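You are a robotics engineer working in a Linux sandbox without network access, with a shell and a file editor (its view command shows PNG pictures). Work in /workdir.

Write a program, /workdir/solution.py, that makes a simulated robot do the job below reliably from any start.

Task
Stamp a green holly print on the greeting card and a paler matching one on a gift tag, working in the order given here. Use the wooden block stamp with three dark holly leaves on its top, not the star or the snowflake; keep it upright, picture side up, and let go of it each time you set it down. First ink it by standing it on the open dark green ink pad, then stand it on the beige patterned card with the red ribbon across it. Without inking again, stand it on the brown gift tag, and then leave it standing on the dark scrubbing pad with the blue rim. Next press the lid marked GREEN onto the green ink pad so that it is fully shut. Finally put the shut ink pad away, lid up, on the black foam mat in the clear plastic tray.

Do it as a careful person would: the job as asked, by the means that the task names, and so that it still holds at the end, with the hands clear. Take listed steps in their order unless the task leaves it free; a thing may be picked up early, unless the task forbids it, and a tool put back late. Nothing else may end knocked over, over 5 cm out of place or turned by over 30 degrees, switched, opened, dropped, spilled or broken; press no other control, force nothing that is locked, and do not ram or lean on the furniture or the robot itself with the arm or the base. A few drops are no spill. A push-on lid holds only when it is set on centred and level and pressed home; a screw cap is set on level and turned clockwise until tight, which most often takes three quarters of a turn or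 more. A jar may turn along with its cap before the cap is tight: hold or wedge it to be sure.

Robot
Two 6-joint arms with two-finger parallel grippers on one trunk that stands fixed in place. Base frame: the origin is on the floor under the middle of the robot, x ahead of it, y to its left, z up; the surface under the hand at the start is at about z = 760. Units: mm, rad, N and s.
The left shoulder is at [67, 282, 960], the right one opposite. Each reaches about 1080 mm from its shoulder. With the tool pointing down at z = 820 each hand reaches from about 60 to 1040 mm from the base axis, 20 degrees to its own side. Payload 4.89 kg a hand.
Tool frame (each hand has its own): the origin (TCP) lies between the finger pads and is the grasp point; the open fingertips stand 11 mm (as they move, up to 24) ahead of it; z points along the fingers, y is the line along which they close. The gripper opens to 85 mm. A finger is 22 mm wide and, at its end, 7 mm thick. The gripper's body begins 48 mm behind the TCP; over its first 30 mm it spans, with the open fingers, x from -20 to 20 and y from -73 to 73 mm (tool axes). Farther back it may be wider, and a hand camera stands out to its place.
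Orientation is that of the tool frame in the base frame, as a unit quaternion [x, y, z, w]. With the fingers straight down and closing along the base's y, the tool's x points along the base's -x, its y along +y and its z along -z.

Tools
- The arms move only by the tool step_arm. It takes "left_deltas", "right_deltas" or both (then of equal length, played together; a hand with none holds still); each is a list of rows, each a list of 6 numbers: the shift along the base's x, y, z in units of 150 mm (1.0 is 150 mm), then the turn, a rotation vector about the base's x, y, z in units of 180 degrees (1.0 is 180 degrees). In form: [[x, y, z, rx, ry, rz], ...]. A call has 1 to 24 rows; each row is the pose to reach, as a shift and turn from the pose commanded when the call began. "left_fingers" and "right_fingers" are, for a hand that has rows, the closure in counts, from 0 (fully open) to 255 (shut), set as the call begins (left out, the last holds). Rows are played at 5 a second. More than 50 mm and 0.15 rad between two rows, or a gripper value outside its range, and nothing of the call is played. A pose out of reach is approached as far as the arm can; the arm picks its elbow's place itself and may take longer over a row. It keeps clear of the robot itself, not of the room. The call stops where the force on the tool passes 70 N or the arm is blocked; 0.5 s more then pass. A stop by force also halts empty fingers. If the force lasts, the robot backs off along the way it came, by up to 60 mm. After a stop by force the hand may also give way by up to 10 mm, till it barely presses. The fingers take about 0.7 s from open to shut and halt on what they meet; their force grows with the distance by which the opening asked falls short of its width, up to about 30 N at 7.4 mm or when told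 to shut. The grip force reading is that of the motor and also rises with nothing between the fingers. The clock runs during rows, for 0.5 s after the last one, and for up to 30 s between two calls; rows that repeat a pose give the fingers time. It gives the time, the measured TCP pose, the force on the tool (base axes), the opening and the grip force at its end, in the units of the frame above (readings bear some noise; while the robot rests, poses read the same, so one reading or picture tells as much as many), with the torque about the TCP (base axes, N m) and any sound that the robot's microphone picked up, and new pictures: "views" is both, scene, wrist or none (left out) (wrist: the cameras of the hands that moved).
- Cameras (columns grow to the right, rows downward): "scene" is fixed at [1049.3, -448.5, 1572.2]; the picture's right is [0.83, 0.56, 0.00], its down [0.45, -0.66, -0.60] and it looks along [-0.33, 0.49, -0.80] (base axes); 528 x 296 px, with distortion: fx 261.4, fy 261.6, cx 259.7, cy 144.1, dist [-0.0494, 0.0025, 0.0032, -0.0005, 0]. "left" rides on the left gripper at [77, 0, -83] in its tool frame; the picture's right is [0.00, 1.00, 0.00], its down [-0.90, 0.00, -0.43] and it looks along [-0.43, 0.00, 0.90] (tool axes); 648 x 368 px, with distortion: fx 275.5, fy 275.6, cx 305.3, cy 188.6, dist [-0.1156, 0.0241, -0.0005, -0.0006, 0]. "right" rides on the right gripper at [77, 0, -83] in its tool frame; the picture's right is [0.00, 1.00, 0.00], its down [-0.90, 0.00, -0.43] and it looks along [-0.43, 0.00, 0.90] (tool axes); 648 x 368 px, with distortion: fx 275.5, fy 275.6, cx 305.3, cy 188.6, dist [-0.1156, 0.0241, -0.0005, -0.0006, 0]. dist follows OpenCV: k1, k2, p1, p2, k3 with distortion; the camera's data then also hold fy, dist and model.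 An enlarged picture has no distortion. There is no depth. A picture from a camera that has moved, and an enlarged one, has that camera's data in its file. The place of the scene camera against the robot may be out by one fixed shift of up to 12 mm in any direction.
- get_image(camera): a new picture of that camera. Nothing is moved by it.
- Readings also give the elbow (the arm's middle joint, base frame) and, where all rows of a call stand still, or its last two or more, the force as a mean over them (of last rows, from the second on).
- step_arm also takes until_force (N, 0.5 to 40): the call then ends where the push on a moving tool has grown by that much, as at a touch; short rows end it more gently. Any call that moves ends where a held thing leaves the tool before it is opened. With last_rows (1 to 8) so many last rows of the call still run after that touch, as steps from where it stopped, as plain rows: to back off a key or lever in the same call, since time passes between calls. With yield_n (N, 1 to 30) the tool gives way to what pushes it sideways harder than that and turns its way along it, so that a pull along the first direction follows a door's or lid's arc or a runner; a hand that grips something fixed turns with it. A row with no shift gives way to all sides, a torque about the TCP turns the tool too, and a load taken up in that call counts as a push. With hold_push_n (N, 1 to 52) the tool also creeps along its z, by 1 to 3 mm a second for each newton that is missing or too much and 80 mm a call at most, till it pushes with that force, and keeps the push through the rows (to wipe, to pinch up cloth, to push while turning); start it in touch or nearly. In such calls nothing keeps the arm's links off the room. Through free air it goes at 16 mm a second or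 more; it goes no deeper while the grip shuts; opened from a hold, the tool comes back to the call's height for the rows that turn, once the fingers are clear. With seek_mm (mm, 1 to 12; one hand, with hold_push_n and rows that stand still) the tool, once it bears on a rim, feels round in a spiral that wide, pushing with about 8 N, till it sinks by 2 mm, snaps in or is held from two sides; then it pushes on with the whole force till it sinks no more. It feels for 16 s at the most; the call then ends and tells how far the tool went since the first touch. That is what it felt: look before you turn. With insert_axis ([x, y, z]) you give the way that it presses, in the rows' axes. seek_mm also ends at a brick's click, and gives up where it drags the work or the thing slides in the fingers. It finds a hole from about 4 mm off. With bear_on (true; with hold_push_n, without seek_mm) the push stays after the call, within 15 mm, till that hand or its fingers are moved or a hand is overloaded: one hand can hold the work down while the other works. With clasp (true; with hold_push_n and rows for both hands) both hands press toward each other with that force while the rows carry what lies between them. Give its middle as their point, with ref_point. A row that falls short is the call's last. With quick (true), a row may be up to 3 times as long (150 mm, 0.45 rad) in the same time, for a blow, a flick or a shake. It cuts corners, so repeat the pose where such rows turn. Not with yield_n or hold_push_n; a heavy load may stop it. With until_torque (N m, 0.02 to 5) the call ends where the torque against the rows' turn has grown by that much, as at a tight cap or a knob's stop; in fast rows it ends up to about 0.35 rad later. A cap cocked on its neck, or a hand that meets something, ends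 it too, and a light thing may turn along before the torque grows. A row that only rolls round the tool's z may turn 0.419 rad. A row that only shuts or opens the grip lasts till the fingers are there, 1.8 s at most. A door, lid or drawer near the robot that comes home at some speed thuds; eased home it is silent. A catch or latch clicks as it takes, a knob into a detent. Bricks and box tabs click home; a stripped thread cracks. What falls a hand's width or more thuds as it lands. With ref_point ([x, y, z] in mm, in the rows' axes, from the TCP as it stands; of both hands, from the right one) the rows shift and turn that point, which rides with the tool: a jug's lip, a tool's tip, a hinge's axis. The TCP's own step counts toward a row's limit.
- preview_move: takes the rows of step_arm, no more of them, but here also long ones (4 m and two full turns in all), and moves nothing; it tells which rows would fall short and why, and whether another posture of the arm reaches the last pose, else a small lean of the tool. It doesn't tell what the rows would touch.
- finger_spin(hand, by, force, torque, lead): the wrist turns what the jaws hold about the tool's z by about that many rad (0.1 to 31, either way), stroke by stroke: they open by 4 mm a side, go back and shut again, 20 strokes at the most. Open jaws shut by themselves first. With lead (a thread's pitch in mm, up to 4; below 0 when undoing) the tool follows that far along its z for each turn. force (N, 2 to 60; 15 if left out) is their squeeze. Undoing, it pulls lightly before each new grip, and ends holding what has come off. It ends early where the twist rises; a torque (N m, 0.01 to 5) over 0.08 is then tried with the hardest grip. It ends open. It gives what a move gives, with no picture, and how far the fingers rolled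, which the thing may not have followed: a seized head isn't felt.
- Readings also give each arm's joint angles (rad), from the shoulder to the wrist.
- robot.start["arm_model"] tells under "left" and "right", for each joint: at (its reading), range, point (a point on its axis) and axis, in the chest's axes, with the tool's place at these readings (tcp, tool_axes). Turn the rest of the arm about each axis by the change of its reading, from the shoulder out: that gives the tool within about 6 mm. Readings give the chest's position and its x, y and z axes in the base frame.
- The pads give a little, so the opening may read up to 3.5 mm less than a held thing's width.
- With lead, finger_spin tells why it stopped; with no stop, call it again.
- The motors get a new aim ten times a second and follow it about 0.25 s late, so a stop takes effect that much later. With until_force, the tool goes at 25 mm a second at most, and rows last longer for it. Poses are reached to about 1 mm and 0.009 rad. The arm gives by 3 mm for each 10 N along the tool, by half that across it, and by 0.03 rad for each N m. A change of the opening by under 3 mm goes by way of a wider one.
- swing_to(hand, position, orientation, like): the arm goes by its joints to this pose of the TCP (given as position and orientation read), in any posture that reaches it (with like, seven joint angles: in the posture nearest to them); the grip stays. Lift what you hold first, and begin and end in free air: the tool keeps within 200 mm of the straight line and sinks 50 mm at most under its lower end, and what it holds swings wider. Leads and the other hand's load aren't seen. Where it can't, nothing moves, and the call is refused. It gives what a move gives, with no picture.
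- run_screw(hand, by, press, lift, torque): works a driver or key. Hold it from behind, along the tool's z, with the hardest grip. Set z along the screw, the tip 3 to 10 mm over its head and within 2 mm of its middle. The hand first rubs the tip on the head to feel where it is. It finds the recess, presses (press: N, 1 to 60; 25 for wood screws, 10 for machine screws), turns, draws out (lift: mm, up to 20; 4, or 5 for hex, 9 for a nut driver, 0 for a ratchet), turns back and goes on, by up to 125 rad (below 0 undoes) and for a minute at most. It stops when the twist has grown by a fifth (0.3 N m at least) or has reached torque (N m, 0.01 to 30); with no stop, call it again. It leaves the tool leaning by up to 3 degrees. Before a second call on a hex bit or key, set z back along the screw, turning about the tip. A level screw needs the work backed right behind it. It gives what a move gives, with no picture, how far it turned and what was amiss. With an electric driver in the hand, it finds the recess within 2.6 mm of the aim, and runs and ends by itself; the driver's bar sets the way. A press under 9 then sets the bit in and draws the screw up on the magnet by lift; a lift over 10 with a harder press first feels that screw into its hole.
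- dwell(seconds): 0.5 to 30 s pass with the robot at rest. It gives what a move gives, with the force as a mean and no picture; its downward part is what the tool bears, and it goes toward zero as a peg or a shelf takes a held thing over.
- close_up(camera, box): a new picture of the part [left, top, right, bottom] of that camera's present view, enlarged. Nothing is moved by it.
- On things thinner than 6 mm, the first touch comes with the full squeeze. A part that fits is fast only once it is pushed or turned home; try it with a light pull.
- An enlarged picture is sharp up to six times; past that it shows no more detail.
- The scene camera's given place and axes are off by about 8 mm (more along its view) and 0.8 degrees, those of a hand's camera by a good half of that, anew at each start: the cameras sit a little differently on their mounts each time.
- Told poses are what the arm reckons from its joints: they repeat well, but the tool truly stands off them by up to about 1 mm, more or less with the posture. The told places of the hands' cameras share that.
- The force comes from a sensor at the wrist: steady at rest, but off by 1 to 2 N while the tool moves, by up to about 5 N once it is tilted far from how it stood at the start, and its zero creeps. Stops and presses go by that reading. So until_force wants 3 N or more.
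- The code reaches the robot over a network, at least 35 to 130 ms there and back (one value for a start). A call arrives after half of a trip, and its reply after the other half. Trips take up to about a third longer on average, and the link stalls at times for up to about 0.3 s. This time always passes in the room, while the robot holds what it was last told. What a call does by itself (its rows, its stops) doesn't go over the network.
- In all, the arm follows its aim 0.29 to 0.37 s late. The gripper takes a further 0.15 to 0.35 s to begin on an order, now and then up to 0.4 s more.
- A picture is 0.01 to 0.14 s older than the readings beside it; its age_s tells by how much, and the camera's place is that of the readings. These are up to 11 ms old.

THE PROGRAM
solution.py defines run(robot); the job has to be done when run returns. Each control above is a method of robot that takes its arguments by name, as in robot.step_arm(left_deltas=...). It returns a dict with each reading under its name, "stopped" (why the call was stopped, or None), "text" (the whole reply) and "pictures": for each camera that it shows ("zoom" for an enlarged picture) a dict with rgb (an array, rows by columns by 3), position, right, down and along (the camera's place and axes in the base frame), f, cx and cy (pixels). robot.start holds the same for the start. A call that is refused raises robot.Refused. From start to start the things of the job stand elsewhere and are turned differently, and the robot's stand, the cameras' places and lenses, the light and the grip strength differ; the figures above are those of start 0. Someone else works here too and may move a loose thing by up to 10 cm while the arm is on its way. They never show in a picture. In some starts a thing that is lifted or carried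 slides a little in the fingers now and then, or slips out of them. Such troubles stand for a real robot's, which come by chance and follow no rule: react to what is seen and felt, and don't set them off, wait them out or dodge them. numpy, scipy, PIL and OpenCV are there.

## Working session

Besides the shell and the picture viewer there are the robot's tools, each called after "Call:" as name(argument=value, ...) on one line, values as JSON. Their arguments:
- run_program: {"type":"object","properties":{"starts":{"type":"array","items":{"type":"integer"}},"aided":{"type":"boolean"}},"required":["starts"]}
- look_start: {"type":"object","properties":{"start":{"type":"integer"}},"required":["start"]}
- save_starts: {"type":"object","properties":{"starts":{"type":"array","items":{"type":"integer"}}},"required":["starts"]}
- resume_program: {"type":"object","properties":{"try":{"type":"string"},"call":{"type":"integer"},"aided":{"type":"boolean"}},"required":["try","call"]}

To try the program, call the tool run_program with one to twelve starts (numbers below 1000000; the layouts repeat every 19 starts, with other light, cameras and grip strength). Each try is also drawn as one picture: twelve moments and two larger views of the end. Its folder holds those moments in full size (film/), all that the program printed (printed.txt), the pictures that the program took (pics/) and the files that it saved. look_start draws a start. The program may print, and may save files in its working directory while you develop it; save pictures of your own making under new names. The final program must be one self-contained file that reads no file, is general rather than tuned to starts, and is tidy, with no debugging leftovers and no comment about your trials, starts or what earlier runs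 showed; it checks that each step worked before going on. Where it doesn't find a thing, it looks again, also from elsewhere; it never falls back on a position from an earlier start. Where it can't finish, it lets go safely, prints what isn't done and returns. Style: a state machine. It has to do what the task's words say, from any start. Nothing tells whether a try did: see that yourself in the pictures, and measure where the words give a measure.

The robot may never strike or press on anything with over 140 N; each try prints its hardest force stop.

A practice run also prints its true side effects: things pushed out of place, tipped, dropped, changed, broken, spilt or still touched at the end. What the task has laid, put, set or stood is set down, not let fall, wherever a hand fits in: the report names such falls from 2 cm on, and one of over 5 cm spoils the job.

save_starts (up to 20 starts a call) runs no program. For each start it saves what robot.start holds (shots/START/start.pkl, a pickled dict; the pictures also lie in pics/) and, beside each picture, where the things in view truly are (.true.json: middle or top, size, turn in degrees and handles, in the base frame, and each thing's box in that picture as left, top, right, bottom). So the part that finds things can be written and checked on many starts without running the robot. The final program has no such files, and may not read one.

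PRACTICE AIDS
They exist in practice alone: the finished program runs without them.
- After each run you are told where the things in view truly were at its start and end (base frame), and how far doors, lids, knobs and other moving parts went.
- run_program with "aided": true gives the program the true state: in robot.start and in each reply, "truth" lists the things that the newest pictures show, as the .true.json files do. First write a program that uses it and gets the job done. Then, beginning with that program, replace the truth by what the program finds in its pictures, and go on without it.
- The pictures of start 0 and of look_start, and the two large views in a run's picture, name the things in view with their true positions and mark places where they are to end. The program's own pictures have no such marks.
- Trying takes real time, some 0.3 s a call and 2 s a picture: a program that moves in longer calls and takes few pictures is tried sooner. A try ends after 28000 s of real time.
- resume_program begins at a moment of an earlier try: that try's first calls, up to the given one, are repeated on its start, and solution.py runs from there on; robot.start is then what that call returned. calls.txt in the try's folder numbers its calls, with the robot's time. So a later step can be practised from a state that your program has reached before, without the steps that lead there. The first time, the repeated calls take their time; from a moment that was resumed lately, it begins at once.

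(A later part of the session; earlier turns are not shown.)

```bash
cd /workdir && wc -l dev/main.py && sed -n 1,420p dev/main.py
```

```text
1339 dev/main.py
"""Stamps a holly print on a card and a gift tag, then shuts the ink pad and puts it away.

The job is a list of chores, each of which takes one thing to one place.  A state machine runs
every chore through pick, carry, set down and check, and recovers when one of these fails.
Things are found with the hand cameras, by their colours first and then by their edges.
Lengths are in mm, angles in degrees and poses are 4 x 4 matrices in the base frame.
"""
import itertools
from collections import Counter, namedtuple

import cv2
import numpy as np
from scipy.ndimage import gaussian_filter1d
from scipy.optimize import least_squares
from scipy.spatial.transform import Rotation

TABLE = 760.0
CARRY_FOOT = TABLE + 38      # a carried thing's underside passes just over the things on the table
TRAVEL_Z = TABLE + 115       # an empty hand's TCP passes over everything in the working area
SHOULDERS = {"left": np.array([67.0, 400.0]), "right": np.array([67.0, -400.0])}
HOVER = 6                    # a thing is looked at once more this far over its place
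TOUCH = 3.5                  # the push, in N, by which a touch is felt
STIFFNESS = 2.6              # the most that the push grows, in N, for each mm that the arm is sent deeper
LIGHTLY, FIRMLY = 2, 13      # by how much the fingers are sent closer than the width of what they grip
TRIES_PER_CHORE = 10


# ---------------------------------------------------------------- geometry

def frame(position, rotation):
    pose = np.eye(4)
    pose[:3, :3], pose[:3, 3] = rotation, position
    return pose


def twist(change):
    """The pose for a shift and a rotation vector."""
    return frame(change[:3], Rotation.from_rotvec(change[3:], degrees=True).as_matrix())


def difference(start, goal):
    """The shift and the rotation vector, in base axes, that lead from one pose to another."""
    turn = Rotation.from_matrix(goal[:3, :3] @ start[:3, :3].T).as_rotvec(degrees=True)
    return np.r_[goal[:3, 3] - start[:3, 3], turn]


def changed(pose, change):
    """A pose after a shift and a turn about its own origin, both in base axes."""
    return frame(pose[:3, 3] + change[:3], twist(change)[:3, :3] @ pose[:3, :3])


def raised(pose, by):
    return level(0, 0, by, 0) @ pose


def level(x, y, z, yaw):
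    """The pose of something that stands level."""
    return twist((x, y, z, 0, 0, yaw))


def tool_pose(x, y, z, yaw, lean=0):
    """Fingers down and the camera behind them; a lean points the fingers ahead."""
    return level(x, y, z, yaw) @ twist((0, 0, 0, 0, 180 - lean, 0))


def yaw_of(pose):
    """The turn about the vertical, read from the y axis so that it also suits a leaning tool."""
    return np.degrees(np.arctan2(-pose[0, 1], pose[1, 1]))


def tilt_of(pose):
    return np.degrees(np.arccos(min(abs(pose[2, 2]), 1)))


def wrap(degrees, period=360):
    return (degrees + period / 2) % period - period / 2


def apply(pose, points):
    return np.asarray(points, float) @ pose[:3, :3].T + pose[:3, 3]


def inverse(pose):
    return np.linalg.inv(pose)


def box(xs, ys, zs=(0,)):
    """All points with these coordinates."""
    return np.array(list(itertools.product(xs, ys, zs)), float)


def block(half_x, half_y, zs=(0,)):
    return box((-half_x, half_x), (-half_y, half_y), zs)


def patch(x_from, x_to, y_from, y_to):
    """Points spread over a rectangle."""
    return box(*(np.linspace(a, b, int((b - a) / 4) + 2) for a, b in ((x_from, x_to), (y_from, y_to))))


def ring(half_x, half_y):
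    """Points along the edge of a rectangle."""
    points = patch(-half_x, half_x, -half_y, half_y)
    return points[(abs(points[:, :2]) >= (half_x, half_y)).any(axis=1)]


def grid(half_x, half_y, step):
    """Points of the plane z = 0, with x along the columns and y along the rows."""
    xs, ys = (np.arange(-round(half / step), round(half / step) + 1) * step for half in (half_x, half_y))
    return np.dstack([*np.meshgrid(xs, ys), np.zeros((len(ys), len(xs)))])


def seen_from(eye, points):
    """Where points appear on the plane z = 0 to an eye."""
    return (eye + (points - eye) * (eye[2] / (eye[2] - points[:, 2:])))[:, :2]


def within(pose, half, points):
    """Whether points lie over the rectangle of this half size about a level pose."""
    return (abs(apply(inverse(pose), points)[..., :2]) <= half).all(axis=-1)


def fingertip(opening):
    """How far the fingertips stand ahead of the TCP."""
    return np.interp(opening, [20, 40, 56.5, 68.5, 76.4, 85.3], [23.6, 22.1, 19.4, 16.6, 14.0, 10.6])


def finger_solids(opening):
    """Convex solids in the tool frame that enclose the fingers."""
    gap, tip = opening / 2, fingertip(opening)
    pad = np.vstack([box((-13, 13), (gap - 1, gap + 10), (tip + 2,)),
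                     box((-13, 13), (gap - 1, gap + 18), (tip - 8, tip - 42))])
    link = np.vstack([box((-17, 17), (gap - 1, gap + 22), (tip - 38,)),
                      box((-20, 20), (gap - 12, 76), (-44, -58))])
    return [solid * (1, side, 1) for solid in (pad, link) for side in (1, -1)]


# ---------------------------------------------------------------- what the things look like

# Colours are log brightness, log red/green and log blue/green, each less that of the table.
Colour = namedtuple("Colour", "middle tolerance")
TABLETOP = Colour((-0.05, 0.0, 0.0), (0.6, 0.075, 0.16))
CREAM = Colour((0.5, 0.02, 0.0), (0.48, 0.12, 0.18))
LEAF = Colour((-0.7, 0.04, 0.07), (1.0, 0.3, 0.4))
FELT = Colour((-0.55, -0.26, 0.07), (0.65, 0.11, 0.2))
BAND = Colour((-0.25, -0.31, 0.03), (0.95, 0.18, 0.33))
WHITE = Colour((0.65, -0.1, 0.26), (0.6, 0.12, 0.16))
BLACK = Colour((-0.55, -0.12, 0.26), (0.85, 0.2, 0.35))
RIBBON = Colour((0.03, 0.53, 0.03), (0.7, 0.3, 0.25))
BEIGE = Colour((0.4, -0.06, -0.03), (0.6, 0.11, 0.2))
KRAFT = Colour((0.17, 0.15, -0.1), (0.55, 0.08, 0.16))
FOAM = Colour((-0.6, -0.07, 0.25), (0.55, 0.15, 0.25))
BLUE = Colour((-0.1, -0.33, 0.39), (0.8, 0.22, 0.25))

# A model's origin is the middle of the thing's top.  An area is a colour, +1 where it must show or
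# -1 where it must not, and points.  An edge is a convex part and the colour step met on leaving it.
Model = namedtuple("Model", "name half height period step areas edges")


def stamp_model():
    def on_leaves(points):
        return [apply(level(0, 0, 0, angle), points) for angle in (-90, 27.5, 152)]

    face = grid(16, 16, 2).reshape(-1, 3)
    ribs = np.vstack(on_leaves(box(np.arange(1, 15), (0,))))
    bare = face[np.linalg.norm(face[:, None] - ribs, axis=2).min(axis=1) > 5.5]
    blade = np.vstack([box((4.2, 16.4), (-0.5, 0.5)), box((6.3, 13.3), (-2.5, 2.5)), box((9.7,), (-3.2, 3.2))])
    return Model("holly stamp", (20, 20), 24, 360, 1.25,
                 [(CREAM, 1, bare), (LEAF, 1, np.vstack(on_leaves(box(np.arange(6, 13), (-1.4, 1.4)))))],
                 [(block(20, 20), (-2, 0, 0))] + [(leaf, (1, 0, 0)) for leaf in on_leaves(blade)])


def lid_model(name, height):
    dot = np.array([(6.2 * np.cos(a) - 31.3, 6.2 * np.sin(a), 0) for a in np.radians(np.arange(0, 360, 30))])
    white = np.vstack([patch(-17, 39, -25, -3), patch(-17, 39, 14, 25)])
    band = np.vstack([patch(-39, -24, 10, 25), patch(-39, -24, -25, -10)])
    return Model(name, (48, 34), height, 360, 2.0,
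                 [(WHITE, 1, white), (BAND, 1, band), (BLACK, 1, ring(45.3, 31.2))],
                 [(box((-20.4, 42.2), (-28.2, 28.2)), (-1, 0, 0)), (dot, (-1, 0, 0)),
                  (block(47.8, 33.8, (0, 1 - height)), (1.5, 0, 0))])


STAMP = stamp_model()
LID = lid_model("green lid", 12)
SHUT_PAD = lid_model("shut ink pad", 19.3)
STOWED_PAD = SHUT_PAD._replace(edges=SHUT_PAD.edges[:2])    # its black outline does not show on the mat
PAD = Model("ink pad", (48, 34), 15.5, 180, 2.0,
            [(FELT, 1, patch(-36, 36, -22, 22)), (FELT, -1, ring(45, 31))],
            [(block(39.7, 25.7, (0, -2.5)), (0, 5, 0)),
             (np.vstack([block(47.5, 33.4, (-9, -14.5)), block(39, 25)]), (1.5, 0, 0))])
CARD = Model("card", (59, 60), 1, 360, 2.5,
             [(BEIGE, 1, np.vstack([patch(-54, 54, -55, -11), patch(-54, 54, 16, 55)])),
              (RIBBON, 1, patch(-55, 55, -3, 8))],
             [(block(58.4, 60), (0, 0, 4)), (box((-58.4, 58.4), (-6.5, 11.5)), (0, -2, 1))])
TAG = Model("gift tag", (25, 45), 0.4, 360, 2.0,
            [(KRAFT, 1, patch(-21, 21, -41, 33)), (KRAFT, -1, ring(30, 50))],
            [(np.vstack([box((-25.1, 25.1), (-45.1, 33.5)), box((-13.5, 13.5), (45.1,))]), (0, -8, 0))])
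SCRUBBER = Model("scrubbing pad", (68, 44), 15, 180, 2.0,
                 [(FOAM, 1, patch(-56, 56, -32, 32)), (BLUE, 1, ring(63.5, 39.5))],
                 [(block(60.8, 36.8), (0.5, -3, 0)), (block(67.3, 43.3, (-4, -14)), (0, 2, -1))])
MAT = Model("foam mat", (64, 48), 16, 180, 2.5,
            [(FOAM, 1, patch(-60, 60, -44, 44)), (FOAM, -1, ring(77, 61)), (BLUE, -1, ring(64, 42))],
            [(block(64, 48, (0, -11)), (1.5, 1, -1))])


def evidence(colours, colour):
    """From +1 for that very colour to -1 for a clearly different one."""
    distance = (((colours - np.float32(colour.middle)) / np.float32(colour.tolerance)) ** 2).sum(axis=-1)
    return 2 / (1 + distance ** 2) - 1


def solid(model, pose, margin=0):
    return apply(pose, block(*np.add(model.half, margin), (margin, -model.height - margin)))


# ---------------------------------------------------------------- pictures

# "support" is the share of the thing's edges that were found, "shown" the share of it that is in clear view.
Sighting = namedtuple("Sighting", "pose quality support shown view")
ANY_POSE = np.diag([10, 10, 3, 4, 4, 10])
ANY_HEIGHT, SAME_HEIGHT = ANY_POSE[[0, 1, 2, 5]], ANY_POSE[[0, 1, 5]]


class View:
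    """A picture of a hand camera, with the geometry that maps it to the base frame."""

    def __init__(self, picture, mount, table_colour):
        logs = np.log(picture["rgb"].astype(np.float32) + 8)
        tint = cv2.GaussianBlur(logs[..., ::2] - logs[..., 1:2], (0, 0), 0.8)
        self.colours = np.dstack([logs.mean(axis=2), tint]) - np.float32(table_colour)
        axes = np.column_stack([picture["right"], picture["down"], picture["along"]])
        self.told = frame(picture["position"], Rotation.from_matrix(axes).as_matrix())
        self.camera = self.told @ twist(mount)
        self.focal = np.array([picture["f"], picture.get("fy", picture["f"])])
        self.middle = np.array([picture["cx"], picture["cy"]]) - 0.5
        self.distortion = picture.get("dist", np.zeros(5))
        self.clear = np.ones(logs.shape[:2], np.uint8)

    def hide(self, solids):
        """Marks what lies behind these convex solids as not in view."""
        for corners in solids:
            cv2.fillConvexPoly(self.clear, cv2.convexHull(self.project(corners).astype(np.int32)), 0)
        return self

    def project(self, points):
        """Pixels of points in the base frame."""
        local = (points - self.camera[:3, 3]) @ self.camera[:3, :3]
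        depth = np.maximum(local[..., 2], 1.0)
        x, y = local[..., 0] / depth, local[..., 1] / depth
        k1, k2, p1, p2 = self.distortion[:4]
        r2 = x * x + y * y
        gain = 1 + k1 * r2 + k2 * r2 * r2
        bent = np.stack([x * gain + 2 * p1 * x * y + p2 * (r2 + 2 * x * x),
                         y * gain + 2 * p2 * x * y + p1 * (r2 + 2 * y * y)], axis=-1)
        return np.clip(bent * self.focal + self.middle, -9000, 9000)

    def sample(self, points):
        """Colours at a two-dimensional array of points, and which of them are in clear view."""
        pixels = self.project(points).astype(np.float32)
        colours = cv2.remap(self.colours, pixels, None, cv2.INTER_LINEAR, borderMode=cv2.BORDER_REPLICATE)
        return colours, cv2.remap(self.clear, pixels, None, cv2.INTER_NEAREST) > 0

    def at_height(self, pose, height):
        """A pose slid along the line of sight to this height."""
        eye = self.camera[:3, 3]
        return frame(eye + (pose[:3, 3] - eye) * (eye[2] - height) / (eye[2] - pose[2, 3]), pose[:3, :3])

    def agreement(self, model, pose):
        """For each area of the model: the mean evidence, with shade and glare allowed for, and the share in view."""
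        results, cast = [], None
        for colour, sign, points in model.areas:
            colours, seen = self.sample(apply(pose, points)[None])
            if cast is None:
                found = np.median(colours[seen], axis=0) if seen.any() else colour.middle
                cast = np.clip(np.subtract(colour.middle, found), (0, -0.08, -0.15), (1.1, 0.08, 0.15))
            results.append([(sign * evidence(colours + cast, colour) * seen).mean(), seen.mean()])
        return np.transpose(results)

    def candidates(self, model, centre, radius):
        """The level poses about a centre at which the colours suit the model best."""
        points = grid(*[radius + max(model.half) * 1.5] * 2, model.step) + centre
        colours, seen = self.sample(points)
        seen &= np.linalg.norm(points - self.camera[:3, 3], axis=2) < 2.6 * (self.camera[2, 3] - centre[2])
        maps = [sign * evidence(colours, colour) * seen for colour, sign, _ in model.areas]
        allowed = np.linalg.norm(points - centre, axis=2) <= radius
        peaks = []
        for yaw in range(0, model.period, 9):
            total = 0
            for image, (_, _, spots) in zip(maps, model.areas):
                cells = np.round(apply(level(0, 0, 0, yaw), spots)[:, :2] / model.step).astype(int)
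                size = abs(cells).max()
                kernel = np.zeros((2 * size + 1, 2 * size + 1), np.float32)
                np.add.at(kernel, (cells[:, 1] + size, cells[:, 0] + size), 1 / len(cells))
                total = total + cv2.filter2D(image, -1, kernel, borderType=cv2.BORDER_CONSTANT)
            total = np.where(allowed, total / len(maps), -1)
            best = np.unravel_index(total.argmax(), total.shape)
            peaks.append((total[best], points[best], yaw))
        chosen = []
        for score, point, yaw in sorted(peaks, key=lambda peak: -peak[0]):
            if score > 0.12 and all(np.linalg.norm(point - other) > 15 or abs(wrap(yaw - turned, model.period)) > 20
                                    for other, turned in chosen):
                chosen.append((point, yaw))
        return [level(*point, yaw) for point, yaw in chosen[:6]]

    def edges(self, model, pose, reach):
        """Seeks the fitting colour step across each of the model's edges, in the plane of its top."""
        eye = apply(inverse(pose), self.camera[:3, 3])
        anchors, normals, steps = [], [], []
        for corners, step in model.edges:
            outline = seen_from(eye, corners)
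            hull = cv2.convexHull(outline.astype(np.float32), returnPoints=False)[:, 0]
            for first, second in zip(hull, np.roll(hull, -1)):
                along = outline[second] - outline[first]
                length = np.linalg.norm(along)
                count = min(round(length * 14 / max(model.half)), 40)
                for share in (np.arange(count) + 1) / (count + 1):
                    anchors.append(corners[first] + share * (corners[second] - corners[first]))
                    normals.append((along[1] / length, -along[0] / length))
                    steps.append(step)
        anchors, normals = np.array(anchors), np.array(normals)
        blur = max(0.25, 0.8 * np.linalg.norm(eye) / self.focal[0])
        offsets = np.arange(-reach - 2 * blur, reach + 2 * blur, blur / 2)
        spots = seen_from(eye, anchors)[:, None] + normals[:, None] * offsets[:, None]
        profile, seen = 0, True
        for aside in (-0.8, 0, 0.8):
            line = spots + aside * normals[:, None, ::-1] * (1, -1)
            colours, clear = self.sample(apply(pose, np.pad(line, ((0, 0), (0, 0), (0, 1)))))
            profile, seen = profile + np.einsum("nkc,nc->nk", colours, steps) / 3, seen & clear.all(axis=1)
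        slope = np.maximum(gaussian_filter1d(profile, 2, axis=1, order=1, mode="nearest"), 0)
        peak = (slope * np.exp(-(offsets / (1.5 * reach)) ** 2)).argmax(axis=1)
        near = slope * (abs(np.arange(len(offsets)) - peak[:, None]) <= 4)
        found = (near ** 2 @ offsets) / ((near ** 2).sum(axis=1) + 1e-12)
        targets = seen_from(eye, anchors) + normals * found[:, None]
        return eye, anchors[seen], normals[seen], targets[seen], near.sum(axis=1)[seen], blur

    def fit(self, model, pose, motions=ANY_HEIGHT, reaches=(2.2, 1.6, 1.0, 0.7)):
        """Draws a pose onto the edges in the picture, by the motions (in its own axes) that it may make."""
        for reach in np.multiply(reaches, model.step):
            eye, anchors, normals, targets, strength, blur = self.edges(model, pose, reach)
            if len(anchors) < 20:
                return Sighting(pose, 0, 0, 0, self)
            gaps = np.array([((seen_from(eye, apply(twist(0.01 * motion), anchors)) - targets) * normals).sum(axis=1)
                             for motion in (np.zeros(6), *motions)])
            slopes, amounts, left = 100 * (gaps[1:] - gaps[0]), 0, gaps[0]
            for scale in reach / np.arange(1, 5):
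                weighted = slopes * np.clip(strength / 0.5, 0, 1) ** 2 / (1 + (left / scale) ** 2)
                amounts = -np.linalg.solve(weighted @ slopes.T + np.eye(len(motions)), weighted @ gaps[0])
                left = gaps[0] + amounts @ slopes
            pose = pose @ twist(amounts @ motions)
        on_edge = (strength > 0.2) & (abs(left) < 0.5 * model.step + 0.3 * blur)
        support = np.min(on_edge @ normals ** 2 / ((normals ** 2).sum(axis=0) + 1))
        match, shown = self.agreement(model, pose)
        return Sighting(pose, (np.min((match + 0.02) / (shown + 0.04)) + support) / 2, support, shown.min(), self)

    def detect(self, model, centre, radius, guesses=(), shown=0.6, may_lean=False):
        """The best sighting of a thing about a centre, or None."""
        poses = [level(*guess[:3, 3], yaw_of(guess)) for guess in guesses] + self.candidates(model, centre, radius)
        best = best_of(seen for seen in (self.fit(model, pose) for pose in poses) if seen.shown >= shown)
        if best and may_lean and best.quality > 0.1:
            leaning = self.fit(model, self.fit(model, best.pose, ANY_POSE).pose, ANY_POSE)
            DBG('   lean?', model.name, best.quality, leaning.quality, tilt_of(leaning.pose), lvl=3)
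            if tilt_of(leaning.pose) > 140 / model.half[0] and leaning.quality > best.quality - 0.03:
                best = leaning
        return best if best and best.quality > 0.52 else None

    def print_strength(self, pose):
        """By how much the leaves of a print at about this pose are darker than the paper round them."""
        shifts = box(np.arange(-5, 5.1), np.arange(-5, 5.1))[:, None]
        shades = []
        for _, _, points in STAMP.areas:
            colours, seen = self.sample(apply(pose, points) + shifts)
            shades.append(np.ma.median(np.ma.masked_array(colours[..., 0], ~seen), axis=1))
        return (shades[0] - shades[1]).filled(np.inf).max()

    def clutter(self, points, free=(TABLETOP,)):
        """From 0 where the surface has one of the free colours to 1 where it has not; 0.3 out of view."""
        colours, seen = self.sample(points)
        colours = cv2.blur(colours, (3, 3))
        return np.where(seen, np.max([evidence(colours, colour) for colour in free], axis=0) < 0, 0.3)


class Face:
    """The pattern on a held thing's top, by which its slides between the finger pads are followed."""

    def __init__(self, view, model, tool, hold):
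        self.points = grid(model.half[0] - 4, model.half[1] - 4, max(model.half) / 32).reshape(-1, 3)
        self.tool = inverse(view.told) @ tool
        self.pattern = self.read(self.detail(view), (tool @ hold)[None])[0]

    @staticmethod
    def detail(view):
        """Takes light and shade out of a view."""
        view.colours = cv2.GaussianBlur(view.colours, (0, 0), 1) - cv2.GaussianBlur(view.colours, (0, 0), 3)
        return view

    def read(self, view, poses, chosen=slice(None)):
        colours, seen = view.sample(self.points[chosen] @ poses[:, :3, :3].transpose(0, 2, 1) + poses[:, None, :3, 3])
        values = colours[..., :2] * (1, 2) * seen[..., None]
        return values / (np.linalg.norm(values, axis=(1, 2), keepdims=True) + 1e-9)

    def track(self, view, hold):
        """How the thing now sits in the tool frame, and how well the pattern matches there."""
        view, tool, pivot = self.detail(view), view.told @ self.tool, level(0, 0, 12, 0)

        def holds(slides):
            return np.array([pivot @ twist((x, 0, z, 0, pitch, 0)) @ inverse(pivot) @ hold for x, z, pitch in slides])

        def refine(slide):
            for _ in range(10):
                values = self.read(view, tool @ holds(slide + 0.2 * np.eye(4, 3, -1))).reshape(4, -1)
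                slopes, left = (values[1:] - values[0]) / 0.2, self.pattern.ravel() - values[0]
                slide = slide + np.clip(np.linalg.solve(slopes @ slopes.T + 1e-5 * np.eye(3), slopes @ left), -3, 3)
            return values[0] @ self.pattern.ravel(), slide

        likeness, slide = refine(np.zeros(3))
        if likeness < 0.75:
            slides = box(np.arange(-20, 21, 1.5), np.arange(-6, 21, 2), np.arange(-40, 41, 4))
            some = np.argsort(-np.linalg.norm(self.pattern, axis=1))[:600:3]
            scores = np.einsum("nkc,kc->n", self.read(view, tool @ holds(slides), some), self.pattern[some])
            far = max(map(refine, slides[np.argsort(-scores)[:6]]), key=lambda result: result[0])
```

```bash
cd /workdir && sed -n 420,860p dev/main.py
```

```text
            far = max(map(refine, slides[np.argsort(-scores)[:6]]), key=lambda result: result[0])
            likeness, slide = far if far[0] > likeness + 0.12 else (likeness, slide)
        return holds([slide])[0], likeness


def best_of(sightings):
    return max(sightings, key=lambda seen: seen.quality + 0.2 * seen.shown, default=None)


def calibrate(groups):
    """The camera's offset on its mount, and the things' poses, with which all sightings agree best."""
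    bundles = []
    for model, sightings in groups:
        best = best_of(sightings)
        guess = best.view.at_height(best.pose, TABLE + model.height)
        bundle = []
        for seen in sightings:
            turned = yaw_of(seen.pose) - yaw_of(guess)
            apart = np.linalg.norm(seen.view.at_height(seen.pose, guess[2, 3])[:3, 3] - guess[:3, 3])
            if apart < 30 and abs(wrap(turned, 180)) < 6:
                pose = inverse(seen.view.camera) @ seen.pose @ level(0, 0, 0, wrap(turned, 180) - turned)
                noise = 0.3 + 0.6 * np.linalg.norm(pose[:3, 3]) / seen.view.focal[0]
                bundle.append((seen.view.told, apply(pose, block(*model.half)), noise))
        bundles.append((block(*model.half)[:, :2], guess, bundle))

    def poses(values):
        return [guess @ level(x, y, 0, yaw) for (_, guess, _), (x, y, yaw) in zip(bundles, values[6:].reshape(-1, 3))]

    def misfit(values):
        gaps = [values[:6] / (4, 4, 7, 0.4, 0.4, 0.4)]
        for (corners, _, bundle), pose in zip(bundles, poses(values)):
            for told, rays, noise in bundle:
                camera = inverse(pose) @ told @ twist(values[:6])
                gaps.append((seen_from(camera[:3, 3], apply(camera, rays)) - corners).ravel() / noise)
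        return np.concatenate(gaps)

    values = least_squares(misfit, np.zeros(6 + 3 * len(bundles)), loss="soft_l1").x
    values = least_squares(misfit, values, loss="cauchy", f_scale=2).x
    return values[:6], poses(values)


# ---------------------------------------------------------------- the hands

class Setback(Exception):
    """A step has not worked.  Its chore may be tried again, after the chores that have to come first."""

    def __init__(self, text, first=()):
        super().__init__(text)
        self.first = first


class Hand:
    """One arm with its gripper and camera, and what it holds."""

    def __init__(self, robot, side):
        self.robot, self.side = robot, side
        self.heard = set()      # the sounds of a lid that have come since this was last cleared
        self.read(robot.start)
        self.aim = self.pose
        self.mount, self.table_colour = np.zeros(6), np.zeros(3)
        self.load = None        # the model of the held thing
        self.hold = None        # its pose in the tool frame
        self.lost_at = None     # about where it slipped out
        self.face = None        # how its top looked when it was gripped

    def read(self, reply):
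        turn = Rotation.from_quat(reply[f"{self.side}_orientation"]).as_matrix()
        self.pose = frame(reply[f"{self.side}_position"], turn)
        self.opening = reply[f"{self.side}_width"]
        self.push = reply[f"{self.side}_wrist_force"][2]
        self.torque = np.array(reply[f"{self.side}_torque"])
        self.heard |= {sound for sound in ("snap", "pop") if sound in reply.get("text", "")}

    def rows(self, poses):
        return {f"{self.side}_deltas": [(difference(self.aim, pose) / np.repeat((150, 180), 3)).tolist()
                                        for pose in poses]}

    def move(self, *goals, step=45, rest=0, **options):
        """Goes through the goals in straight lines.  Gives the last reply; a stop ends the move."""
        begun, path = self.pose, [self.aim]
        for goal in goals:
            start = path[-1]
            change = difference(start, goal)
            count = int(max(np.linalg.norm(change[:3]) / step, np.linalg.norm(change[3:]) / 8)) + 1
            path += [changed(start, change * (k + 1) / count) for k in range(count)]
        path = path[1:] + path[-1:] * rest
        for first in range(0, len(path), 24):
            part = path[first:first + 24]
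            reply = self.robot.step_arm(**self.rows(part), **options)
            self.read(reply)
            if reply["stopped"] or "out of reach" in reply["text"]:
                on_line = "on the row" in str(reply["stopped"])
                self.aim = raised(part[-1], self.pose[2, 3] - part[-1][2, 3]) if on_line else self.pose
                break
            self.aim = part[-1]
        if self.load and self.opening < 2 * self.load.half[1] - 8:
            name, self.load = self.load.name, None
            back = difference(self.pose, begun)
            self.lost_at = changed(self.pose, back * min(0.5, 100 / (1 + np.linalg.norm(back[:3]))))
            raise Setback(f"the {name} slipped out of the fingers")
        return reply

    def go(self, *goals, **options):
        """A move through free air, which has to arrive."""
        self.move(*goals, **options)
        if np.linalg.norm(self.aim[:3, 3] - goals[-1][:3, 3]) > 6:
            raise Setback(f"the {self.side} hand did not get where it was sent")

    def travel(self, goal):
        """Goes to a pose over the top of things, or at the present height with a load."""
        goals = [goal]
        if not self.load and np.linalg.norm(goal[:2, 3] - self.aim[:2, 3]) > 25:
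            goals = [self.lifted(self.aim), self.lifted(goal), goal]
        self.go(*goals, step=25 if self.load else 45, rest=2)

    def lifted(self, pose):
        """A pose at the travelling height or above, drawn in as far as the arm's reach needs."""
        if pose[2, 3] >= TRAVEL_Z:
            return pose
        return self.drawn_in(raised(pose, TRAVEL_Z - pose[2, 3]))

    def drawn_in(self, pose):
        for _ in range(16):
            if self.reaches(pose):
                break
            pose = self.outward(pose, -20)
        return pose

    def outward(self, pose, by):
        """A pose shifted away from the shoulder."""
        angle = np.radians(self.bearing(pose))
        return level(by * np.cos(angle), by * np.sin(angle), 0, 0) @ pose

    def ahead(self, by):
        """The aim shifted level, away from the camera."""
        return level(*by * level(0, 0, 0, yaw_of(self.aim))[:3, 0], 0) @ self.aim

    def bearing(self, pose):
        x, y = pose[:2, 3] - SHOULDERS[self.side]
        return np.degrees(np.arctan2(y, x))

    def reaches(self, pose, margin=5):
        reply = self.robot.preview_move(**self.rows([self.outward(pose, margin)]))
        return "every row is in reach" in reply["text"]

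    def trim(self, goal):
        """Takes out what the arm stands off a pose."""
        for _ in range(3):
            error = difference(self.pose, goal)
            if abs(error).max() < 0.4:
                break
            self.move(changed(self.aim, error), step=5, rest=1)

    def settle(self):
        """Takes the pose at rest as the one that is commanded, which a stop may have changed."""
        self.read(self.robot.dwell(seconds=0.5))
        self.aim = self.pose

    def straddle(self, model, over, grip):
        """Lowers the open fingers round a thing; if they touch, it leaves room for them to stretch as they shut."""
        free = self.push
        if self.move(over, grip, step=3, until_force=4.5, rest=1)["stopped"] or self.push > free + 2:
            self.ease_off(fingertip(2 * model.half[1]) - fingertip(self.opening) + 0.3)

    def free_side(self):
        """Bears lightly on what one open finger has met, and gives the way from that finger toward the other."""
        torque, across = self.torque, self.pose[:3, 1]
        self.move(raised(self.aim, -HOVER), step=2, rest=1)
        DBG('  touch side', self.push, 100 * (self.torque - torque))
        return across * np.sign(np.cross(self.torque - torque, (0, 0, 1)) @ across)

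    def tips(self):
        """The lowest point of the fingertips."""
        return apply(self.pose, box((-11, 11), (0,), (fingertip(self.opening),)))[:, 2].min()

    def point_at(self, pose):
        """Brings the shut fingertips to just over the middle of a thing's top."""
        self.go(raised(self.aim, 20))
        self.grip(0)
        shift = pose[:2, 3] - apply(self.pose, (0, 0, fingertip(0)))[:2]
        self.go(level(*shift, pose[2, 3] + HOVER - self.tips(), 0) @ self.aim, rest=1)

    def drag(self, pose, way):
        """Slides a flat thing over the table with the fingertips on its top."""
        self.point_at(pose)
        self.press(TOUCH, HOVER)
        down = raised(self.aim, -3)
        self.move(down, level(*way[:2], 0, 0) @ down, step=4, rest=1)
        self.ease_off(20)

    def grip(self, opening):
        if abs(opening - self.opening) > 2:
            fingers = {f"{self.side}_fingers": round((85 - opening) * 3)}
            self.read(self.robot.step_arm(**self.rows([self.aim]), **fingers))

    def press(self, force, gap=0):
        """Goes down by a gap and on till the push has grown to about a force, then eases off."""
        depth = gap + 3 + force / 1.1
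        if not self.move(raised(self.aim, -depth), step=max(1, depth / 23), until_force=force)["stopped"]:
            self.ease_off()

    def bear(self, force, gap=0):
        """Presses more exactly: adds to the push by steps that are each measured at rest, then eases off."""
        free, missing = self.push, force
        for _ in range(6):
            self.move(raised(self.aim, -gap - missing / STIFFNESS), step=3, rest=1)
            gap, missing = 0, force - (self.push - free)
            if missing < 0.8:
                break
        DBG('  bear', force - missing)
        self.ease_off()

    def ease_off(self, gap=0):
        """Takes the push away, and rises by a gap."""
        self.move(raised(self.aim, self.pose[2, 3] - self.aim[2, 3] + gap))

    def look(self, about=None, hide=True):
        """A new picture; enlarged about some points, given with the view in which they were seen."""
        if about is None:
            picture = self.robot.get_image(camera=self.side)["pictures"][self.side]
        else:
            view, points = about
            size = np.array(view.clear.shape[::-1])
            pixels = view.project(points)
            span = np.clip(max(np.ptp(pixels, axis=0) / size), 0.2, 1) * size
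            corner = np.clip((pixels.min(axis=0) + pixels.max(axis=0) - span) / 2, 0, size - span)
            window = [int(value) for value in (*corner, *(corner + span))]
            picture = self.robot.close_up(camera=self.side, box=window)["pictures"]["zoom"]
        view = View(picture, self.mount, self.table_colour)
        DBG_LOOK(self, picture)
        if hide:
            view.hide(apply(self.pose, part) for part in finger_solids(self.opening))
            view.hide([solid(self.load, self.pose @ self.hold, 2)] if self.load else [])
        return view

    def take_hold(self, model, pose):
        """Takes a thing that stands at a pose, learns how it sits in the fingers and lifts it clear."""
        self.squeeze(model, LIGHTLY)
        pose = self.centred(pose)
        wide = self.look(hide=False)
        seen = self.look((wide, solid(model, pose, 4)), hide=False).fit(model, pose, SAME_HEIGHT)
        DBG('  hold', model.name, 'q', seen.quality, 'vs centred', difference(inverse(self.pose) @ pose, inverse(self.pose) @ seen.pose)[[0, 1, 5]], TRUTH(model.name, seen.pose))
        self.load, self.hold = model, inverse(self.pose) @ (seen.pose if seen.quality > 0.55 else pose)
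        self.face = Face(wide, model, self.pose, self.hold)
        self.lift_clear()

    def regrip(self):
        """Lets go of the held thing where it stands, takes it again and lifts it clear."""
        self.grip(GRIPS[self.load.name].opening)
        self.squeeze(self.load, LIGHTLY)
        self.lift_clear()

    def lift_clear(self):
        """A hard grip on a thing that stands would drag the paper under it, so that comes after the lift."""
        self.move(raised(self.aim, HOVER), rest=1)
        self.squeeze(self.load, FIRMLY)
        self.follow_slide()

    def squeeze(self, model, by):
        """Shuts the fingers to so much less than a thing's width, and feels whether they have it."""
        width = 2 * model.half[1]
        self.grip(width - by)
        if abs(self.opening - width + 1) > 3.5:
            self.load = None
            raise Setback(f"the fingers did not close on the {model.name}")

    def centred(self, pose):
        """A thing's pose once the fingers have squared it up and drawn it to their middle."""
        hold = inverse(self.pose) @ pose
        across = max(np.vstack([hold[:3, :2].T, -hold[:3, :2].T]), key=lambda axis: axis[1])
        return self.pose @ changed(hold, np.r_[0, -hold[1, 3], 0, np.degrees(np.cross(across, (0, 1, 0)))])

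    def follow_slide(self):
        """Updates how the held thing sits in the fingers; tells whether it has slid."""
        hold, likeness = self.face.track(self.look(hide=False), self.hold)
        slide = difference(self.hold, hold)
        DBG('  slide', slide[[0, 2, 4]], 'like', likeness, TRUTH(self.load.name, self.pose @ hold @ level(0, 0, -self.load.height / 2, 0), True))
        if likeness < 0.5 or abs(slide).max() < 1:
            return False
        self.hold = hold
        return True


# ---------------------------------------------------------------- the job

# A chore takes a thing to a spot on a target (None: bare table) and presses it down with a force.
# "square" is the angle to whose multiples it is turned against the target (None: any turn will do),
# and "leeway" is how far from the target's middle it may end.
Chore = namedtuple("Chore", "text thing target spot square force leeway")
INK = Chore("ink the stamp", STAMP, PAD, (0, 0), None, 11, (22, 9))
PRINT_CARD = Chore("stamp the card", STAMP, CARD, (3, -26), None, 9.5, (40, 41))
PRINT_TAG = Chore("stamp the gift tag", STAMP, TAG, (0, 0), 90, 12.5, (9, 26))
SCRUB = Chore("stand the stamp on the scrubbing pad", STAMP, SCRUBBER, (0, 0), 90, TOUCH, (40, 18))
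SHUT = Chore("press the lid onto the ink pad", LID, PAD, (0, 0), 180, 17, (3, 3))
HAND_OVER = Chore("bring the shut ink pad within reach of both hands", SHUT_PAD, None, (0, 0), None, TOUCH, (25, 25))
PUT_AWAY = Chore("put the ink pad on the foam mat", SHUT_PAD, MAT, (0, 0), 180, TOUCH, (15, 12))

# These two are done only if the lid cannot be put on as things lie.
LAY_LID = Chore("lay the lid on a free piece of table", LID, None, (0, 0), None, TOUCH, (25, 25))
FETCH_PAD = Chore("bring the ink pad to a free piece of table", PAD, None, (0, 0), None, TOUCH, (25, 25))

DABS = 3                     # each time that the stamp is stood on the felt, it takes up more ink
FAINTEST_PRINT = 0.05        # the least step in log brightness that counts as a print

# Where the lid is tried if it keeps coming down on the rim: ahead and to the left, as the hand sees it.
LID_OFFSETS = [(0.6, 0), (2, 0), (-0.9, 0), (0.6, 1.4), (0.6, -1.4), (3.2, 0), (0.6, 0)]

PAST_LID = 40                # from this much farther on, the camera sees the pad under the held lid
SHARED, SHARED_HALF = level(540, 60, TABLE, 0), (180, 200)      # the part of the table that both hands reach

# For each thing that is picked up: how far over its foot the fingertips are sent (below 0: till they feel
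# the table), the highest at which they still hold it, and the opening to pass it.
# The shut pad is held by its lid alone, since a squeeze across the joint can spring it open.
Grip = namedtuple("Grip", "height highest opening")
GRIPS = {STAMP.name: Grip(6, 16, 53), SHUT_PAD.name: Grip(8, 14, 75),
         PAD.name: Grip(-6, 3, 77), LID.name: Grip(-6, 5.5, 77)}
FINGER_ROOM = 22             # the gap that a finger needs beside a thing
LOOKOUTS = {"left": [(520, 200, 1020, 0, -5), (600, 20, 990, -25, 0), (760, 130, 960, -70, 0),
                     (720, 170, 1020, 0, 5), (760, 200, 960, 65, 0)],
            "right": [(560, -20, 1000, 20, 0), (700, -160, 1000, 0, 5), (720, -200, 960, 60, 0),
                      (720, -160, 960, -50, 0)]}
PARKED = {"left": (480, 400, 1050, 0), "right": (480, -400, 1050, 0)}


def grip_pose(model, lean, height):
    """The tool's pose, in a thing's frame, for gripping it across its width at a height over its foot."""
    sine, cosine = np.sin(np.radians(lean)), np.cos(np.radians(lean))
    over_foot = height + fingertip(2 * model.half[1]) * cosine + 11 * sine
    return tool_pose(-12 * sine, 0, over_foot - model.height, 0, lean)


def finger_spots(model, pose, yaw):
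    """Where the two fingers come down beside a thing."""
    return apply(level(*pose[:2, 3], 0, yaw), box((0,), (-model.half[1] - 8, model.half[1] + 8)))


def detour(start, end, obstacle, berth):
    """The poses by which a straight way from start to end is bent round an obstacle."""
    way = end[:2, 3] - start[:2, 3]
    share = (obstacle - start[:2, 3]) @ way / (way @ way + 1e-9)
    nearest = changed(start, difference(start, end) * share)
    aside = nearest[:2, 3] - obstacle
    gap = np.linalg.norm(aside) + 1e-9
    if not 0 < share < 1 or gap > berth:
        return [end]
    return [level(*aside * (1.15 * berth / gap - 1), 0, 0) @ nearest, end]


class Job:
    """The state machine: each state is a method that returns the next one."""

    def __init__(self, robot):
        self.robot = robot
        self.hands = {side: Hand(robot, side) for side in ("left", "right")}
        self.hand = self.hands["left"]      # only the right hand reaches the tray; it takes over at the end
        self.chores = [INK, PRINT_CARD, PRINT_TAG, SCRUB, SHUT, HAND_OVER, PUT_AWAY]
        self.known = {}         # where each thing was last seen, by name
        self.models = {}
        self.views = {}         # the last picture in which each thing was seen from above
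        self.surveyed = set()   # the hands that have looked over the table
        self.dropped = set()    # the things that may not stand level
        self.bumps = []         # the spots at which a finger may have met something
        self.setbacks = Counter()
        self.place = None       # the piece of table chosen for a chore without a target
        self.place_yaw = 0      # the turn of the hand that is planned for setting down
        self.goal = None        # where the thing of the present chore is to stand
        self.unsure = False     # whether the held thing was picked up from a slant
        self.rim_touches = 0
        self.unchecked = None   # the chore whose print still lies under the stamp
        self.faults = []

    @property
    def chore(self):
        return self.chores[0]

    def run(self):
        state = self.begin
        while state:
            try:
                DBG(state.__name__, self.chores and self.chore.text, lvl=2)
                state = state()
            except (Setback, self.robot.Refused) as setback:
                print(f"Setback: {setback}")
                state = self.after(setback, state)
        for fault in self.faults + [chore.text for chore in self.chores]:
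            print(f"Not done: {fault}")

    def after(self, setback, state):
        """The state that follows a setback."""
        if state in (self.give_up, self.finish):
            return self.finish if state == self.give_up else None
        self.setbacks[self.chore.text] += 1
        if self.setbacks[self.chore.text] >= TRIES_PER_CHORE:
            return self.give_up
        self.chores[:0] = getattr(setback, "first", ())
        return self.recover

    # ------------------------------------------------------------ finding things

    def remember(self, model, pose):
        self.known[model.name], self.models[model.name] = pose, model

    def others(self, model):
        return [(self.models[name], pose) for name, pose in self.known.items() if name != model.name]

    def look(self, model, about=None):
        """A picture in which the stamp, if it stands on the thing that is sought, is left out."""
        view = self.hand.look(about)
        stamp = self.known.get(STAMP.name)
        if model is not STAMP and stamp is not None and self.hand.load is not STAMP:
            view.hide([solid(STAMP, stamp, 1)])
        return view

    def still_there(self, model):
        """Tells whether a thing stands about where it was, even if it is partly hidden, and pins it down."""
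        last = self.known[model.name]
        motions = ANY_POSE if tilt_of(last) > 1 else SAME_HEIGHT
        wide = self.look(model)
        close = self.look(model, (wide, solid(model, last, 12)))
        seen = best_of([close.fit(model, last, motions, reaches=(0.7, 0.7)), close.fit(model, last, motions),
                        close.fit(model, wide.fit(model, last, motions).pose, motions)])
        DBG('  still', model.name, difference(last, seen.pose)[[0, 1, 5]], 'q', seen.quality, 'shown', seen.shown, 'tilt', tilt_of(seen.pose), TRUTH(model.name, seen.pose))
        if (seen.quality < 0.35 and seen.support < 0.8) or abs(difference(last, seen.pose)).max() > 7:
            return False
        self.remember(model, seen.pose)
        return True

    def spot(self, model, everywhere=False):
        """Looks for a thing from where the hand is, pins it down in a close-up and tells whether it did."""
        wide, may_lean = self.look(model), model.name in self.dropped
        shown = 0.45 if self.hand.load else 0.6
        if everywhere:
            seen = wide.detect(model, np.r_[self.hand.pose[:2, 3], TABLE + model.height], 340, (), shown, may_lean)
        else:
            last = self.known[model.name]
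            seen = wide.detect(model, last[:3, 3], 135, [last], shown, may_lean)
        if seen is not None:
            close = self.look(model, (wide, solid(model, seen.pose, 12)))
            seen = close.detect(model, seen.pose[:3, 3], 5, [seen.pose], shown - 0.1, may_lean)
        if seen is None:
            DBG('  not seen', model.name)
```

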